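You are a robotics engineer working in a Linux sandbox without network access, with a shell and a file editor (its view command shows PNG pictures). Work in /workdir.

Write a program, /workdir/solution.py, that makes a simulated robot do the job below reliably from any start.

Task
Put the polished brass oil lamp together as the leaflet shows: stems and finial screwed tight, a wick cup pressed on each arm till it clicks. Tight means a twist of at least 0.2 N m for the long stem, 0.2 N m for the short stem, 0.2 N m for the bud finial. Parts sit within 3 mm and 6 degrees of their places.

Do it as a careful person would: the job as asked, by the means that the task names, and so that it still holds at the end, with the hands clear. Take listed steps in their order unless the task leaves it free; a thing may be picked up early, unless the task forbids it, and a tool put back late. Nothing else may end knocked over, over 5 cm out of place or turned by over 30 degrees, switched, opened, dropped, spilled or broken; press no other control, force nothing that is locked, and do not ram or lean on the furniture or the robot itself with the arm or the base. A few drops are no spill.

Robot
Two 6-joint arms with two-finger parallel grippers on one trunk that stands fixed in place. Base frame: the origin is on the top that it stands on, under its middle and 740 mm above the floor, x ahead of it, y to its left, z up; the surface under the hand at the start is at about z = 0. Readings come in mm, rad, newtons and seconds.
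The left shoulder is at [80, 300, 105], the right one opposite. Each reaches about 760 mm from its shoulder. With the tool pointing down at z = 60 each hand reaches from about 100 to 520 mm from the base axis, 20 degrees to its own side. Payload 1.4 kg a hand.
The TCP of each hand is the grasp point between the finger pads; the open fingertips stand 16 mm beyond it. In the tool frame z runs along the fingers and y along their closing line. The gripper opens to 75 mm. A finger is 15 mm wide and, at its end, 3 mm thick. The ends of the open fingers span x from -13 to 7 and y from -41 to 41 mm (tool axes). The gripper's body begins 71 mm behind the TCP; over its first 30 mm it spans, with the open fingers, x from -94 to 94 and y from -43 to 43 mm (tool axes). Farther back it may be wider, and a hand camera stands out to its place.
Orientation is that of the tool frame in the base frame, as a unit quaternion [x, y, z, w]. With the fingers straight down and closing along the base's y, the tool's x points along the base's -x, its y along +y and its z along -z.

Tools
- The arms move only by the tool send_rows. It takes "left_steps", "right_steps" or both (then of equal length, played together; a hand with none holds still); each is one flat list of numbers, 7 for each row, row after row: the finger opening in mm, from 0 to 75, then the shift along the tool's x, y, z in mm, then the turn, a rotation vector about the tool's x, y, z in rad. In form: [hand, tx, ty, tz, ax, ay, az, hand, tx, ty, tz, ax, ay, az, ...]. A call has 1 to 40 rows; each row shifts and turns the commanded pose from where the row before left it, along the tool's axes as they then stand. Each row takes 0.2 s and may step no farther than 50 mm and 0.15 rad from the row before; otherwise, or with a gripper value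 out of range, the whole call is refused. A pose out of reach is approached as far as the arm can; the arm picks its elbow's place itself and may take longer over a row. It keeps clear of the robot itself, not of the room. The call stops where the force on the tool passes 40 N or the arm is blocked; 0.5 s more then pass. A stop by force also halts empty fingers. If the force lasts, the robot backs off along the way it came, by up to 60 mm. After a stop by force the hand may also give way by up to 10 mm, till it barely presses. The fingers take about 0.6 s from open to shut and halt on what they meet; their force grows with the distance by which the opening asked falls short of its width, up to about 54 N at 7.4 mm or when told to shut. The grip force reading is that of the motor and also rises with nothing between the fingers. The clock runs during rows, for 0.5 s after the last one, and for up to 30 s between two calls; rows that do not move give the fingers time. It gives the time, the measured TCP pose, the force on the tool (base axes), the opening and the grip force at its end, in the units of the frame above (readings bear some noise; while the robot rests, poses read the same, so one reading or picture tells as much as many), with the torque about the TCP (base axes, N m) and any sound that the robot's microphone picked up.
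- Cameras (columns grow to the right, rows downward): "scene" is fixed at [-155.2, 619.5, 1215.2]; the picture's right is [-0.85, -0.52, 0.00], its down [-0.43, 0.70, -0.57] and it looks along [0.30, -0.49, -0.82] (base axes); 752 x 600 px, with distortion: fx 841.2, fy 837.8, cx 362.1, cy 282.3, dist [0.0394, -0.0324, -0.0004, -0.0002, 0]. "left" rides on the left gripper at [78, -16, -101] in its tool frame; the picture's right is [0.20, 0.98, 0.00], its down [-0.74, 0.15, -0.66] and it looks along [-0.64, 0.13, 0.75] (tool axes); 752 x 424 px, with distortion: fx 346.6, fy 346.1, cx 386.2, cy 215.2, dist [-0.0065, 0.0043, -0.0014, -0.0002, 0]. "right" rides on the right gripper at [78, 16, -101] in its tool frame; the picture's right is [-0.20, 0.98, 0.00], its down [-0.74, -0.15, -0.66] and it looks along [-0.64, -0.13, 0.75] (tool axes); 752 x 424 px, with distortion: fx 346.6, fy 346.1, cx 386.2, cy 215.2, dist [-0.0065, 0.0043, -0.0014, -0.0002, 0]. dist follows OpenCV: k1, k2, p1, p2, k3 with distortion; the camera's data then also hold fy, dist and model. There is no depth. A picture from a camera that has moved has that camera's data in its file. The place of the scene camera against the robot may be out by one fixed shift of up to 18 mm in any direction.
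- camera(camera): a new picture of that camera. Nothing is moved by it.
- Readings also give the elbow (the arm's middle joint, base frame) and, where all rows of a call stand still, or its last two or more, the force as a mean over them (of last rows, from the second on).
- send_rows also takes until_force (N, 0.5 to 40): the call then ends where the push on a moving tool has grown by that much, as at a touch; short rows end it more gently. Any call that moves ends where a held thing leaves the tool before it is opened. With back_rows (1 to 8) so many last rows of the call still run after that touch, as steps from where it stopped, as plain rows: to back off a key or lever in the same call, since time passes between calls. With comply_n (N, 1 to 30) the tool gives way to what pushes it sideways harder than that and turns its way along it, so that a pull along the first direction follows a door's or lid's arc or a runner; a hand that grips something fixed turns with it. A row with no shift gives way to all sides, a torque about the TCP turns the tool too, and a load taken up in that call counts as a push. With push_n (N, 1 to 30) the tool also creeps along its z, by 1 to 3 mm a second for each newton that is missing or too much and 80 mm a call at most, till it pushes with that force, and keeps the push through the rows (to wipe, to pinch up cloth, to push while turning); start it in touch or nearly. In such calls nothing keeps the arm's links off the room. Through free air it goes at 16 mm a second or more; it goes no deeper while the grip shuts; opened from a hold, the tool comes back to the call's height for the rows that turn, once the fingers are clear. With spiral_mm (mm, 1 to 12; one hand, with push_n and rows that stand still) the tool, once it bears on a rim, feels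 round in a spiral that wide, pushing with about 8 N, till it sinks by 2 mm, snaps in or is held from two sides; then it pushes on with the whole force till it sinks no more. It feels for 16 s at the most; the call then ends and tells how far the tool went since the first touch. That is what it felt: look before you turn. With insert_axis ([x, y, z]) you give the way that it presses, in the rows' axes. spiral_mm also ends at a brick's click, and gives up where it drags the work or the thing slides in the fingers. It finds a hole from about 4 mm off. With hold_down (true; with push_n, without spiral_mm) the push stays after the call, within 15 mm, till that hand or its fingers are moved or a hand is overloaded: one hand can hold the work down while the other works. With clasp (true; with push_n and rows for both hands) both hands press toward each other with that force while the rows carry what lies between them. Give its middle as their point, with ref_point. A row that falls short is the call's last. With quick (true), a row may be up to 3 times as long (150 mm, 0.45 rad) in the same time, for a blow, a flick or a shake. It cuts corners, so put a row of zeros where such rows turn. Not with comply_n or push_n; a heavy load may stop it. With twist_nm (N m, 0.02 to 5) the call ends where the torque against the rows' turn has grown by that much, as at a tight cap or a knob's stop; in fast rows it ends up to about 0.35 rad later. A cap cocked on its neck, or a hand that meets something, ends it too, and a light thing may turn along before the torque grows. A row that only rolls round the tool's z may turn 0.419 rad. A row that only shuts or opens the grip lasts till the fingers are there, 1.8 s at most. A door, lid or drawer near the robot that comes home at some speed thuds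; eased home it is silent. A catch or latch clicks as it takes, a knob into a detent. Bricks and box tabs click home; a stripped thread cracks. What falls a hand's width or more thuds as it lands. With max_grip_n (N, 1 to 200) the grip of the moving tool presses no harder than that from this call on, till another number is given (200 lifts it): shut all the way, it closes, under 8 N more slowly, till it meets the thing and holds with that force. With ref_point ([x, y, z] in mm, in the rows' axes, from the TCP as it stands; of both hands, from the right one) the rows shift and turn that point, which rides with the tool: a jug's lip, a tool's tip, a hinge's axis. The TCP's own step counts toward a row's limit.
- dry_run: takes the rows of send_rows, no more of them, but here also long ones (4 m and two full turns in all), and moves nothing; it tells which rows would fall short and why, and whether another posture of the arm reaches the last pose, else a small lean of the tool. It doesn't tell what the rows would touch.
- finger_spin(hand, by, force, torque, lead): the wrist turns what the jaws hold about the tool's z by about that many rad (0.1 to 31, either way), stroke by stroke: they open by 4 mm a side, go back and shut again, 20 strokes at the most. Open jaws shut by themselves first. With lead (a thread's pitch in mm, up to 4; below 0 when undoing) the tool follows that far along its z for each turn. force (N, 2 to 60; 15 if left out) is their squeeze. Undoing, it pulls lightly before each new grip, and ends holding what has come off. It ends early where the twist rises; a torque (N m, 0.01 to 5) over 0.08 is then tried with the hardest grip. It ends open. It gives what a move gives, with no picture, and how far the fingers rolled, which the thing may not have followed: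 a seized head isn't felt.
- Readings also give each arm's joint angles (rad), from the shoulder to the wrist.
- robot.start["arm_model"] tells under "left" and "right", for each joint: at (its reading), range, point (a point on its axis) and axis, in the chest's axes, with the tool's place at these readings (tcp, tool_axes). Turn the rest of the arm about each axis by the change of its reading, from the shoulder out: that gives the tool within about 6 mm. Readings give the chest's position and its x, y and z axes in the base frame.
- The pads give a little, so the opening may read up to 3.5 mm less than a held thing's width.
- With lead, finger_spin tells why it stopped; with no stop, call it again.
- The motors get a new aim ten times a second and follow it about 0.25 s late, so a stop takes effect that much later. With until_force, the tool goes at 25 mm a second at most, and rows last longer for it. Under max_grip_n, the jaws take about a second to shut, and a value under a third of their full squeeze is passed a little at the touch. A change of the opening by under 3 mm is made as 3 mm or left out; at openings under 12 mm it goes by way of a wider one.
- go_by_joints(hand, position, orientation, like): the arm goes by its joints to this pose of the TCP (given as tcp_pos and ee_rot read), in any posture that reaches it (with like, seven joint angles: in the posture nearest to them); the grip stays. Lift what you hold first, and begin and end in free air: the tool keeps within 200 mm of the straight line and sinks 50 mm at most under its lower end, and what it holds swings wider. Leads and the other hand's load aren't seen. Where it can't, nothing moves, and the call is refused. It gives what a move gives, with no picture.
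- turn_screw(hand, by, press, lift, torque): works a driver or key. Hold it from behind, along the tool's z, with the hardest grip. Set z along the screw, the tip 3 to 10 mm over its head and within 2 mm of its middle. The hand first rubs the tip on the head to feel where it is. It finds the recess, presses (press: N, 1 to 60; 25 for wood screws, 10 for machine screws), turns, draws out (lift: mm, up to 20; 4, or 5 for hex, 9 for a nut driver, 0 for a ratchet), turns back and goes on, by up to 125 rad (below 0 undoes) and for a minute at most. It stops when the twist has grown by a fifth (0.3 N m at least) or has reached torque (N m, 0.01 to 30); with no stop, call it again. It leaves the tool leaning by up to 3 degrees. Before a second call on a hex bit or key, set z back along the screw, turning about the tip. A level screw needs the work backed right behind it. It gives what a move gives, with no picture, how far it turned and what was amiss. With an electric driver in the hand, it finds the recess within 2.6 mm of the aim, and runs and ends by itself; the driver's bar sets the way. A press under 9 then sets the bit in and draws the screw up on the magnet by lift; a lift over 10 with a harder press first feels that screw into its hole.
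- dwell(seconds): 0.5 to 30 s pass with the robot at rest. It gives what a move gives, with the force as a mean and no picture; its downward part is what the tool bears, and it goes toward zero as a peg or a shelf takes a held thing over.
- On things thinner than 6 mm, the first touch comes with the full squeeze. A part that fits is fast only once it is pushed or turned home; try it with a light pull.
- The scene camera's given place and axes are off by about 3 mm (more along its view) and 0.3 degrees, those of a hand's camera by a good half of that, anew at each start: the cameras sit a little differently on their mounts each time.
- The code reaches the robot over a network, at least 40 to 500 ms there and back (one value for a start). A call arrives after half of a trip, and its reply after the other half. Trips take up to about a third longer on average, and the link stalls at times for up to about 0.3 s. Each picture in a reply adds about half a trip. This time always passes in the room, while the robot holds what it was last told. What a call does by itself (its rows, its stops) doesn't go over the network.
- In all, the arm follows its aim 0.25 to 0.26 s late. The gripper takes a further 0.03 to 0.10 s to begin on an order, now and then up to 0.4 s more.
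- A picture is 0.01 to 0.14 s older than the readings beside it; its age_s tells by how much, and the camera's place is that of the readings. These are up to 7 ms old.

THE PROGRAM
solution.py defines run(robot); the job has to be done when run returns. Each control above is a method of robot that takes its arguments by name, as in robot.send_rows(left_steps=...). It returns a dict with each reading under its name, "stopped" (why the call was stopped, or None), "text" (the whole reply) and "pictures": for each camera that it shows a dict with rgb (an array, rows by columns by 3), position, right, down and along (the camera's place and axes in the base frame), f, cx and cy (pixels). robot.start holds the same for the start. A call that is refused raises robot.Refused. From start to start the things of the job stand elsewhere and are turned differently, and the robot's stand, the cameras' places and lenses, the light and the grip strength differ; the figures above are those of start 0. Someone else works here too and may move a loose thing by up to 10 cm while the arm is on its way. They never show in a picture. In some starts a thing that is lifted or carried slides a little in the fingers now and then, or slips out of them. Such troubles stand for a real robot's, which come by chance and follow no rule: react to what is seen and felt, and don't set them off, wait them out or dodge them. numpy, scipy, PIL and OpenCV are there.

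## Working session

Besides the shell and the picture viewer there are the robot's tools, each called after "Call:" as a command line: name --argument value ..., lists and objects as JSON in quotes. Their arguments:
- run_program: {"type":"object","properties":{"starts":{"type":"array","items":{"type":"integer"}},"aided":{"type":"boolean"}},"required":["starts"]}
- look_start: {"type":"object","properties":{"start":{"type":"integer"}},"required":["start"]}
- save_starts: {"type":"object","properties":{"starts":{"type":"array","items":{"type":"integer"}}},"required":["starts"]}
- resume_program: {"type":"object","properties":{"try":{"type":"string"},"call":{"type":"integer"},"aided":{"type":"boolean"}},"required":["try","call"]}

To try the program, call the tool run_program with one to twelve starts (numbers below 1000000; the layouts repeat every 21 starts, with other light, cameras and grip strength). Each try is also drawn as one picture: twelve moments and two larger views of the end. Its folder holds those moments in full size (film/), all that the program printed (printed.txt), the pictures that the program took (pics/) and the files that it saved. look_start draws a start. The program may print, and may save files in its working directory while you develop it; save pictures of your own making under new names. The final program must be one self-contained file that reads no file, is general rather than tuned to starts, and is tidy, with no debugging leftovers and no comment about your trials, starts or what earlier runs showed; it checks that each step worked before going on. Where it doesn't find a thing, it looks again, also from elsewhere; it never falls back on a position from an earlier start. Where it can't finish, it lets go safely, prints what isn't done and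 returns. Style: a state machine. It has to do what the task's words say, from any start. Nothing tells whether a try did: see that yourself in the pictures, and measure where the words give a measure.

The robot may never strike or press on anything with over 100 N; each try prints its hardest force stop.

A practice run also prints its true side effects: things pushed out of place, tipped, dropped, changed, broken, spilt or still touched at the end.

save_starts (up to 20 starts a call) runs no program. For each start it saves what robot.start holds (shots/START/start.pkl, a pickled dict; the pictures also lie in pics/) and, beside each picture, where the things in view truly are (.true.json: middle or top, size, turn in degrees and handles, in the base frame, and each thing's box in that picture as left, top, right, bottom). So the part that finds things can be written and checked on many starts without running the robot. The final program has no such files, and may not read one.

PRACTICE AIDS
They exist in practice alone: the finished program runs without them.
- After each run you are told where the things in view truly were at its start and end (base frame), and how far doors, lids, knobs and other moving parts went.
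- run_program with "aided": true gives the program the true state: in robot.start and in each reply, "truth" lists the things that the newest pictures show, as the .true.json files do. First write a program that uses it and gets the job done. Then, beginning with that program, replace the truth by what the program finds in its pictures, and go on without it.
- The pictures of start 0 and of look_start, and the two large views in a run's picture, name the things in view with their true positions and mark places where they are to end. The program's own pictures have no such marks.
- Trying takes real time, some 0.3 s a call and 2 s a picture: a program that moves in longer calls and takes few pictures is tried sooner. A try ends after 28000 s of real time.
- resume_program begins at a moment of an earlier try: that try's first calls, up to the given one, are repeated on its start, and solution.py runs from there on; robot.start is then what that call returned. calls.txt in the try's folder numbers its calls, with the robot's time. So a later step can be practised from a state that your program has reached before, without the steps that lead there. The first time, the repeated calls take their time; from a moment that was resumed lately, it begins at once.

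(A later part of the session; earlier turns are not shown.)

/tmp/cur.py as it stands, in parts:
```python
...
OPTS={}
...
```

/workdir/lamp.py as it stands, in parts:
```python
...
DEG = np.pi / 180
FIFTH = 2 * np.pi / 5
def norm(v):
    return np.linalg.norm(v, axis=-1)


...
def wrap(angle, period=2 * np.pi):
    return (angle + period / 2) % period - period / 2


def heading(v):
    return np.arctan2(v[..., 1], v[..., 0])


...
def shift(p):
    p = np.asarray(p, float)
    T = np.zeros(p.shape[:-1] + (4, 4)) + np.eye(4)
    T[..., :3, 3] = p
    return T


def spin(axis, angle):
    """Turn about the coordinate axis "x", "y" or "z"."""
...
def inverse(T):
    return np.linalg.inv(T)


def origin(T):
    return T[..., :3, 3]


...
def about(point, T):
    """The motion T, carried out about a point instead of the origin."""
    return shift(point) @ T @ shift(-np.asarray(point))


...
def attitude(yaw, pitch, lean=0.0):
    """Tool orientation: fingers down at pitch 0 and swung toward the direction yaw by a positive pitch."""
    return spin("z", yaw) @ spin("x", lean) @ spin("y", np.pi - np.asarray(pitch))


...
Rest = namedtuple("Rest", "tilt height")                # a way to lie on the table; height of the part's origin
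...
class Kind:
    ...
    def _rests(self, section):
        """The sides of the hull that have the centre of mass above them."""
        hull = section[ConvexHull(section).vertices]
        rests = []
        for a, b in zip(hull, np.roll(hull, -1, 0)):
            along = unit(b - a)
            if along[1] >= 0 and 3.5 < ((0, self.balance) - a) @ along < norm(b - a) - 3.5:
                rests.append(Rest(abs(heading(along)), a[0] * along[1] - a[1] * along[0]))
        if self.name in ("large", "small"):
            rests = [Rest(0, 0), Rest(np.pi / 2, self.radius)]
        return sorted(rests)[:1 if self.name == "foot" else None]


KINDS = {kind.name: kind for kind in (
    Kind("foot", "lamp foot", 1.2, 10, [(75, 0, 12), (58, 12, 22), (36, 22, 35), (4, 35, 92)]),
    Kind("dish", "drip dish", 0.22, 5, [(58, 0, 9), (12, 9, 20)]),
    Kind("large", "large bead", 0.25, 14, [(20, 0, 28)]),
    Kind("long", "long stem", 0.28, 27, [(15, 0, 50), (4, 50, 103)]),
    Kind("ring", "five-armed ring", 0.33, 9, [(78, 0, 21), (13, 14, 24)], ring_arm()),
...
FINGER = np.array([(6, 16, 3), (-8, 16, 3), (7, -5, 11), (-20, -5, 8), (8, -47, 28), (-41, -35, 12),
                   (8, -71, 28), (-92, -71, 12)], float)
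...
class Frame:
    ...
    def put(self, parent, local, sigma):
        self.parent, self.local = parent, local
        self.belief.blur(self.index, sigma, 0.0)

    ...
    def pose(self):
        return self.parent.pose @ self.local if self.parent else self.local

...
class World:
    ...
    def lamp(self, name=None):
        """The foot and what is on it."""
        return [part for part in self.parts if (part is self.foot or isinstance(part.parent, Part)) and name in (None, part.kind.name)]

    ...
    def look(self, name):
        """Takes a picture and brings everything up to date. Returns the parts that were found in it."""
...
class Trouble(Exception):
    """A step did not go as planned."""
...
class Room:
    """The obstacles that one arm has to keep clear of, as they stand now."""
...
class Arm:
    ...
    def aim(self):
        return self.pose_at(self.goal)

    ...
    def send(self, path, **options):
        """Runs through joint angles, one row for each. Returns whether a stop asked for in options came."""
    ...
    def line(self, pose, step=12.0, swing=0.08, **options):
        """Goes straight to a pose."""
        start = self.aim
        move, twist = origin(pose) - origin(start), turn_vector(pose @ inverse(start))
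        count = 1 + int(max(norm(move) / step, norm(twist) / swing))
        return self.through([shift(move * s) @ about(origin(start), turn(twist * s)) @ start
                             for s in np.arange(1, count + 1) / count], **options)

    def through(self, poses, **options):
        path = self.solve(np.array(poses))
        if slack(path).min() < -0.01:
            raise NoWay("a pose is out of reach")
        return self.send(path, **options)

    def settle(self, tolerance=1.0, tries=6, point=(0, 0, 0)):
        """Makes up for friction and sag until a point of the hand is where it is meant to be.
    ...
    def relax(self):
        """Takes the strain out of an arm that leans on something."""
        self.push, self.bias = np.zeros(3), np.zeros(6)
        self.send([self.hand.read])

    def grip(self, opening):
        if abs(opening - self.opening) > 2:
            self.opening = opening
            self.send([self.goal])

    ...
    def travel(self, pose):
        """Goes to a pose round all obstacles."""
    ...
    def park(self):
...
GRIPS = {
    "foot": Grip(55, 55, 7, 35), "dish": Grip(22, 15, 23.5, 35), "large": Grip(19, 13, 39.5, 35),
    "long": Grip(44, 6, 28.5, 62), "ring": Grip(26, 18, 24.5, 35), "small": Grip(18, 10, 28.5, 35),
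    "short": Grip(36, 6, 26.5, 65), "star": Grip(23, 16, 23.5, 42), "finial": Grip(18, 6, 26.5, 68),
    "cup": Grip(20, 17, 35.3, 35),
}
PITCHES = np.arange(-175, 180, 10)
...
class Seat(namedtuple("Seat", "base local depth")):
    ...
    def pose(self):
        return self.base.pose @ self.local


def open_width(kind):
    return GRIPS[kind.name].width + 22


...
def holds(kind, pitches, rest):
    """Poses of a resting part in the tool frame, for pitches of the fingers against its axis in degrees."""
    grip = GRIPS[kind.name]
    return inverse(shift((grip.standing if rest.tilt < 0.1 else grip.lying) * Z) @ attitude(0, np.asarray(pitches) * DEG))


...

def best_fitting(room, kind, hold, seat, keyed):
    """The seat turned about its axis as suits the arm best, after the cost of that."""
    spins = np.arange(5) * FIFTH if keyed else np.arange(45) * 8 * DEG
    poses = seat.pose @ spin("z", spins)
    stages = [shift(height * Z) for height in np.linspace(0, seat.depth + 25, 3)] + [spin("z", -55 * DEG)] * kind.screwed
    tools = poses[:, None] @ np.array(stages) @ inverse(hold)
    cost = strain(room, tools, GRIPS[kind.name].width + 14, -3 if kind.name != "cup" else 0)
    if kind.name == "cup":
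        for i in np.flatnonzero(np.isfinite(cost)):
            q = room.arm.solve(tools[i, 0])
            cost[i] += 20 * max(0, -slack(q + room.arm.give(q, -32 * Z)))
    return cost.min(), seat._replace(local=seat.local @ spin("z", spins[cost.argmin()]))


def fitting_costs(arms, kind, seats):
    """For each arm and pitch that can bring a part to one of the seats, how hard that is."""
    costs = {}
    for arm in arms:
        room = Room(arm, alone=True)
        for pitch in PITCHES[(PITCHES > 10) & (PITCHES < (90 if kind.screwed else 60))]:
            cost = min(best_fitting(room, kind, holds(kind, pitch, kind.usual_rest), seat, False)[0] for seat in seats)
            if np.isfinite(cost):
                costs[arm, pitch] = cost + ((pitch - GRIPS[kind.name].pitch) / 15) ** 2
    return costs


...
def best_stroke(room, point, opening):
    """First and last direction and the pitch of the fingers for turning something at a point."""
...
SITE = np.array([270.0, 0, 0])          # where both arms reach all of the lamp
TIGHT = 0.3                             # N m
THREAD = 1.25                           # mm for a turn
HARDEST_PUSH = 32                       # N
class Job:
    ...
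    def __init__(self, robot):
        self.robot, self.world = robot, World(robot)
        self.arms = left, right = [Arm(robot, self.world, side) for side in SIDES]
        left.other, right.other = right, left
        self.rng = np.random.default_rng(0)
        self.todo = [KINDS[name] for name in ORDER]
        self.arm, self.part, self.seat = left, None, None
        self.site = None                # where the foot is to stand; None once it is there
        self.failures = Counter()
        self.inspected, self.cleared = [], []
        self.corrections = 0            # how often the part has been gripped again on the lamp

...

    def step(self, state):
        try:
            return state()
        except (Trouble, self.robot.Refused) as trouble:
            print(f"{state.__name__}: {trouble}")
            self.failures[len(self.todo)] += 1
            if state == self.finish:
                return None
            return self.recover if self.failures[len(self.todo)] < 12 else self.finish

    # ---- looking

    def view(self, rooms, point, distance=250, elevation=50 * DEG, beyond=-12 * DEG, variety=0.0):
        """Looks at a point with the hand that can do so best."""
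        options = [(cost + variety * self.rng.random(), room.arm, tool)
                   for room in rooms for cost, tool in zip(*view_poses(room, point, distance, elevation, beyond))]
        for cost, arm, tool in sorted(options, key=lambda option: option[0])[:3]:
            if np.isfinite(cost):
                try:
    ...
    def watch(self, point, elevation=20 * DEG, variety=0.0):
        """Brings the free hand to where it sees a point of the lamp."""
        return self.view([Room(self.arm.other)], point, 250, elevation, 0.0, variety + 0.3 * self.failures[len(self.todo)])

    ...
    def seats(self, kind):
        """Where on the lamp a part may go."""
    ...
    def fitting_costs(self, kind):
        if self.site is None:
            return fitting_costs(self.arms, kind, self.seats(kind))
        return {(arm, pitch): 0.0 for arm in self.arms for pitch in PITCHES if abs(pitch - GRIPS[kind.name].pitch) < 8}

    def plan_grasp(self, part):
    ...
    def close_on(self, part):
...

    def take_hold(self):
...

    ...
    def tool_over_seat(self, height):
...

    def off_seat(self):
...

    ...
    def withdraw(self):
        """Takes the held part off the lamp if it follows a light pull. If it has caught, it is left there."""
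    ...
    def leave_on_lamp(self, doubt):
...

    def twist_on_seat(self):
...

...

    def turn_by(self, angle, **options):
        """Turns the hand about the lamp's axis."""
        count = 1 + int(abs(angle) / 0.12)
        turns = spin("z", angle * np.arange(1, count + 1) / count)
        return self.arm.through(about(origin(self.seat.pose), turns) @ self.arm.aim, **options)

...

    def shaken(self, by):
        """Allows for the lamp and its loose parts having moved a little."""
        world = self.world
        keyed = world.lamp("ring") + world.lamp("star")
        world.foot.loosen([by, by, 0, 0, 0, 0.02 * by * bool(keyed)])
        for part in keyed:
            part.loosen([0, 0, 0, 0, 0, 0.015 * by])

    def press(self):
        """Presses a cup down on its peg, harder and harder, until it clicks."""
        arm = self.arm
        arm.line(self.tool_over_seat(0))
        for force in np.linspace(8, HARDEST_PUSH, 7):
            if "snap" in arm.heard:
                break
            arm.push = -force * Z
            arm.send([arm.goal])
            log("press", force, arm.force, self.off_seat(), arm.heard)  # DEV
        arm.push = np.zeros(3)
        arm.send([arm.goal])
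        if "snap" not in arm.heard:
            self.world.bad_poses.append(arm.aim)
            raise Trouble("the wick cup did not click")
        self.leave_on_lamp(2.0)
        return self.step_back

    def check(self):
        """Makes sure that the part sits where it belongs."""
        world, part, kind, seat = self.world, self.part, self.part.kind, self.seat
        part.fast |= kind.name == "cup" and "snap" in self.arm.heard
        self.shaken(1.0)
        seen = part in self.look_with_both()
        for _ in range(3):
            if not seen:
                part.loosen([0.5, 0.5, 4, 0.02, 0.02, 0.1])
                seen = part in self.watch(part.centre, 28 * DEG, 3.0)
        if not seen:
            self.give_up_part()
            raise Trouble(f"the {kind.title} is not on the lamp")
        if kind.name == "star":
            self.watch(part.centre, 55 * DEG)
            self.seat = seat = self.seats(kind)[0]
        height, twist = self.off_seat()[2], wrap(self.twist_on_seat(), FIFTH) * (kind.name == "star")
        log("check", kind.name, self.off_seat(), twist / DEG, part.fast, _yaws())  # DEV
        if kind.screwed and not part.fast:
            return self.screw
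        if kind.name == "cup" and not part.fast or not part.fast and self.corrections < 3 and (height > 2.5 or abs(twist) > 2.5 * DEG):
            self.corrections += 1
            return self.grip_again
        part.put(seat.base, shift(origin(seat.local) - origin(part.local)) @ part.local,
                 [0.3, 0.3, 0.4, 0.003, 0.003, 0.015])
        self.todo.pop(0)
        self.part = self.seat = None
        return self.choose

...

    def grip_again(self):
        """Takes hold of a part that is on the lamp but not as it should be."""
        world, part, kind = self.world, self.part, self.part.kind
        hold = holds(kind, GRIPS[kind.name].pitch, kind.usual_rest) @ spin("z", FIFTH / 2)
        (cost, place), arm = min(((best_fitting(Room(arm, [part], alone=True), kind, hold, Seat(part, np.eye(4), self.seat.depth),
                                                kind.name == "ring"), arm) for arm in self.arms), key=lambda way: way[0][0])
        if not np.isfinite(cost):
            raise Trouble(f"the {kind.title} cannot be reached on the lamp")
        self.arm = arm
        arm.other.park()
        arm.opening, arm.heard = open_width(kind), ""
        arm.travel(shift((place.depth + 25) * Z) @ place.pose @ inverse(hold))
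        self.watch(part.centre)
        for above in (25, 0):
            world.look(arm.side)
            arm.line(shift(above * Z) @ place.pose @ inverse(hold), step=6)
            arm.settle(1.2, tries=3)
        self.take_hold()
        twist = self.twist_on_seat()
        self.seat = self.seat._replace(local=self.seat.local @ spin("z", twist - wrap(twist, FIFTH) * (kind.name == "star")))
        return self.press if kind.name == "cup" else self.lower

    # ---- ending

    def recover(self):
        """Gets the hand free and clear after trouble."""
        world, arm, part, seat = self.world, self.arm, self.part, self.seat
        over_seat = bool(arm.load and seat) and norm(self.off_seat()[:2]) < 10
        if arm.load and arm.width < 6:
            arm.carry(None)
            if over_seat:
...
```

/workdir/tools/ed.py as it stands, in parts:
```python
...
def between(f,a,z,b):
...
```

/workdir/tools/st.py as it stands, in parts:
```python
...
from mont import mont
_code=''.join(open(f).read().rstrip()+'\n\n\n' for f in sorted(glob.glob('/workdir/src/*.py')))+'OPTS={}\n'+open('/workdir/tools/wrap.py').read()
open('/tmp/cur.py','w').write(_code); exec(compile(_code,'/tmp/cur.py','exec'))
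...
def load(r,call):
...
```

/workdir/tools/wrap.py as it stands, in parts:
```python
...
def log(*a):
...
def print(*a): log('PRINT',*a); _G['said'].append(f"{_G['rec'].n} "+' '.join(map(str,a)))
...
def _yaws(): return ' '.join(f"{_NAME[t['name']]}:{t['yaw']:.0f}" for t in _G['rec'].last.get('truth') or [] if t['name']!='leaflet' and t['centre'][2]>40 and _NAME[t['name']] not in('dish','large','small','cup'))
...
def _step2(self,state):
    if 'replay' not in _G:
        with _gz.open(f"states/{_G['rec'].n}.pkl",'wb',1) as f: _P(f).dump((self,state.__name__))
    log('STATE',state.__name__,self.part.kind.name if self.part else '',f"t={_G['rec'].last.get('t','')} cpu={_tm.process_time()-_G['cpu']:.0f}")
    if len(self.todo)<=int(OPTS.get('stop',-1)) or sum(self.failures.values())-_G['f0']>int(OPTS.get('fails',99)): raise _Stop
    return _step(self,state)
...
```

```bash
cd /workdir
tools/e <<'E'
sub('h','''TIGHT = 0.3                             # N m
''','''# Twists in N m. The stems get more than the finial, or tightening that would turn them on, and the star with them.
SNUG, TIGHT = 0.15, 0.28
FULL_TWIST = {"long": 0.45, "short": 0.6, "finial": 0.4}
''')
between('h','    def turn_by(self','    def shaken(','''    def turn_by(self, angle, step=0.12, **options):
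        """Turns the hand about the lamp's axis."""
        count = 1 + int(abs(angle) / step)
        turns = spin("z", angle * np.arange(1, count + 1) / count)
        return self.arm.through(about(origin(self.seat.pose), turns) @ self.arm.aim, **options)

    def screw(self):
        """Runs a stem or the finial down in quick strokes, and tightens it in a slow one."""
        world, arm, part = self.world, self.arm, self.part
        opening = open_width(part.kind)
        arm.other.park()
        first, last, pitch = best_stroke(Room(arm, [part]), origin(part.pose) + 10 * Z, opening)
        log("stroke", first / DEG, last / DEG, pitch / DEG)  # DEV

        def tool(yaw):
            return shift(origin(part.pose) + 9 * Z) @ attitude(yaw, pitch)

        def stroke(twist, slow):
            """Turns the part clockwise and lets go. Returns whether it met the twist."""
            self.turn_by(wrap(first - heading(arm.aim[:3, 2])))
            world.look(arm.side)
            arm.line(tool(first))
            arm.settle(1.2 if slow else 2.0, tries=4 if slow else 2)
            self.close_on(part)
            if slow:
                self.turn_by(-6 * DEG, 0.02)
            met = self.turn_by(-min(first - last, 0.99 if slow else np.pi), 0.025 if slow else 0.12, twist_nm=twist)
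            turned = wrap(first - heading(arm.hand.pose[:3, 2]))
            log("stroke", twist, met, turned / DEG, arm.torque[2], self.off_seat()[2], arm.reply[arm.side + "_gripper_force"], _yaws())  # DEV
            arm.grip(opening)
            part.local = shift(-THREAD * turned / (2 * np.pi) * Z) @ part.local
            self.shaken(2.0 if met or slow else 0.5)
            world.look(arm.side)
            arm.bias = np.zeros(6)
            arm.line(tool(first - turned))
            return met

        if norm(origin(arm.aim) - origin(tool(0))) > 20:
            arm.opening = opening
            arm.travel(tool((first + last) / 2) @ shift(-60 * Z))
            world.look(arm.side)
        arm.line(tool(np.clip(heading(arm.aim[:3, 2]), last, first)), step=6)
        for _ in range(int(45 / (first - last)) + 4):
            if stroke(SNUG, False) and (stroke(FULL_TWIST[part.kind.name], True) or stroke(TIGHT, True)):
                part.fast = True
                self.turn_by(wrap((first + last) / 2 - heading(arm.aim[:3, 2])))
                arm.line(arm.aim @ shift(-60 * Z))
                self.watch(part.centre)
                return self.check
        raise Trouble(f"the {part.kind.title} does not get tight")

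''')
sub('h','''            if slow:
                self.turn_by(-6 * DEG, 0.02)
''','')
between('h','    def press(self','    def check(self','''    def push_home(self):
        """Pushes down, harder and harder, until there is a click."""
        arm = self.arm
        for force in [*np.linspace(8, HARDEST_PUSH, 7), 12, 0]:
            if "snap" not in arm.heard or force < norm(arm.push):
                arm.push = -force * Z
                arm.send([arm.goal])
                log("press", force, arm.force, origin(arm.hand.pose) - origin(arm.aim), arm.heard)  # DEV

    def press(self):
        """Presses the held cup on its peg and leaves it there."""
        self.arm.line(self.tool_over_seat(0))
        self.push_home()
        self.leave_on_lamp(2.0)
        return self.step_back

    def press_on_top(self):
        """Presses with the fingertips on a cup that is on its peg but has not clicked."""
        fingertips = shift(self.part.kind.height * Z) @ attitude(0, 30 * DEG) @ shift(-FINGER[0, [0, 2, 1]] * (1, 0, 1))
        self.reach_for_part(inverse(fingertips), 16)
        self.push_home()
        self.arm.relax()
        return self.step_back

''')
between('h','''        if kind.name == "cup" and not part.fast or''','''        part.put(seat.base, shift(origin(seat.local)''','''        self.corrections += 1
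        if kind.name == "cup" and not part.fast:
            return self.press_on_top if self.corrections < 3 else self.grip_again
        if not part.fast and self.corrections < 4 and (height > 2.5 or abs(twist) > 2.5 * DEG):
            return self.grip_again
''')
between('h','    def grip_again(self','    # ---- ending','''    def reach_for_part(self, hold, opening):
        """Brings a hand from above to the part on the lamp."""
        world, part, kind = self.world, self.part, self.part.kind
        here = self.seat._replace(local=shift(origin(part.local) - origin(self.seat.local)) @ self.seat.local)
        (cost, place), arm = min(((best_fitting(Room(arm, [part] + world.lamp("ring"), alone=True), kind, hold, here,
                                                kind.name == "ring"), arm) for arm in self.arms), key=lambda way: way[0][0])
        if not np.isfinite(cost):
            raise Trouble(f"the {kind.title} cannot be reached on the lamp")
        self.arm = arm
        arm.other.park()
        arm.opening, arm.heard = opening, ""
        arm.travel(shift((place.depth + 25) * Z) @ place.pose @ inverse(hold))
        self.watch(part.centre)
        for above in (20, 6):
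            world.look(arm.side)
            arm.line(shift(above * Z) @ place.pose @ inverse(hold), step=6)
            arm.settle(1.0)
        arm.line(place.pose @ inverse(hold), step=3)

    def grip_again(self):
        """Takes hold of a part that is on the lamp but not as it should be."""
        part, kind = self.part, self.part.kind
        self.reach_for_part(holds(kind, GRIPS[kind.name].pitch, kind.usual_rest) @ spin("z", FIFTH / 2), open_width(kind))
        self.take_hold()
        twist = self.twist_on_seat()
        self.seat = self.seat._replace(local=self.seat.local @ spin("z", twist - wrap(twist, FIFTH) * (kind.name == "star")))
        if kind.name != "cup":
            return self.lower
        if self.withdraw():
            raise Trouble("the wick cup does not click")
        part.fast = True
        return self.step_back

''')
sub('h','''        room = Room(arm, alone=True)
        cost, self.seat''','''        room = fitting_room(arm, kind)
        cost, self.seat''')
sub('h','''best_fitting(Room(arm, [part] + world.lamp("ring"), alone=True), kind, hold, here,
                                                kind.name == "ring"), arm) for arm in self.arms), key=lambda way: way[0][0])''','''best_fitting(fitting_room(arm, kind, [part]), kind, hold, here, kind.name == "ring"), arm)
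                                  for arm in self.arms), key=lambda way: way[0][0])''')
sub('g','''        room = Room(arm, alone=True)
        for pitch''','''        room = fitting_room(arm, kind)
        for pitch''')
sub('g','''def best_fitting(''','''def fitting_room(arm, kind, without=()):
    return Room(arm, [*without, *arm.world.lamp("ring" if kind.name == "cup" else "")], alone=True)


def best_fitting(''')
sub('b','''        return sorted(rests)''','''        if self.name == "cup":
            rests = [Rest(0, 0), Rest(58 * DEG, 9.4), Rest(np.pi / 2, 17.7), Rest(np.pi, self.height)]
        return sorted(rests)''')
sub('h','''        if self.site is None:
            return fitting_costs(self.arms, kind, self.seats(kind))
        return {(arm, pitch): 0.0 for arm in self.arms for pitch in PITCHES if abs(pitch - GRIPS[kind.name].pitch) < 8}
''','''        usual = {(arm, pitch): 0.0 for arm in self.arms for pitch in PITCHES if abs(pitch - GRIPS[kind.name].pitch) < 8}
        return self.site is None and fitting_costs(self.arms, kind, self.seats(kind)) or usual
''')
between('h','    def step(self, state','    # ---- looking','''    def step(self, state):
        """Runs one state. Too much trouble or too many states for one part lead to the end."""
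        stage = len(self.todo)
        self.steps[stage] += 1
        try:
            following = state()
        except (Trouble, self.robot.Refused) as trouble:
            print(f"{state.__name__}: {trouble}")
            self.failures[stage] += 1
            following = None if state == self.finish else self.recover
        return following and (following if self.failures[stage] < 12 and self.steps[stage] < 100 else self.finish)

''')
sub('h','''        self.failures = Counter()
''','''        self.steps, self.failures = Counter(), Counter()
''')
sub('/workdir/tools/wrap.py',">int(OPTS.get('fails',99)): raise _Stop",">int(OPTS.get('fails',99)) or self.steps[len(self.todo)]>int(OPTS.get('steps',45)): raise _Stop")
E
tools/py <<'E'
job=load('26.0',697); k=KINDS['cup']; t=time.time()
print({(a.side,int(p)):round(c,1) for (a,p),c in job.fitting_costs(k).items()},time.time()-t)
for s in job.seats(k): print(origin(s.pose),[round(best_fitting(fitting_room(a,k),k,holds(k,p,k.usual_rest),s,False)[0],1) for a in job.arms for p in (25,35,45)])
E
```

```text
{('left', 35): np.float64(1.5), ('left', 45): np.float64(1.4), ('left', 55): np.float64(2.6), ('right', 35): np.float64(1.2), ('right', 45): np.float64(1.3), ('right', 55): np.float64(2.5)} 0.3163118362426758
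[337.4  62.2 145.5] [np.float64(inf), np.float64(inf), np.float64(inf), np.float64(inf), np.float64(inf), np.float64(inf)]
[270.9 106.  145.4] [np.float64(inf), np.float64(1.6), np.float64(1.0), np.float64(inf), np.float64(inf), np.float64(inf)]
[208.6  56.3 145.6] [np.float64(inf), np.float64(1.5), np.float64(0.9), np.float64(inf), np.float64(3.8), np.float64(2.5)]
[236.7 -18.3 145.8] [np.float64(inf), np.float64(inf), np.float64(inf), np.float64(inf), np.float64(1.2), np.float64(0.8)]
[316.3 -14.7 145.7] [np.float64(inf), np.float64(inf), np.float64(inf), np.float64(inf), np.float64(3.4), np.float64(2.3)]
```

```bash
cd /workdir && ls && wc -l src/*.py
```

```text
__pycache__
arm.py
dev.py
exp
exp.py
kin.py
lamp.py
my
pics
runs
shots
solution.py
src
start0
tools
vis.py
   104 src/a_base.py
   111 src/b_shapes.py
   229 src/c_robot.py
   275 src/d_vision.py
   224 src/e_world.py
   318 src/f_arm.py
   219 src/g_plan.py
   650 src/h_job.py
  2130 total
```

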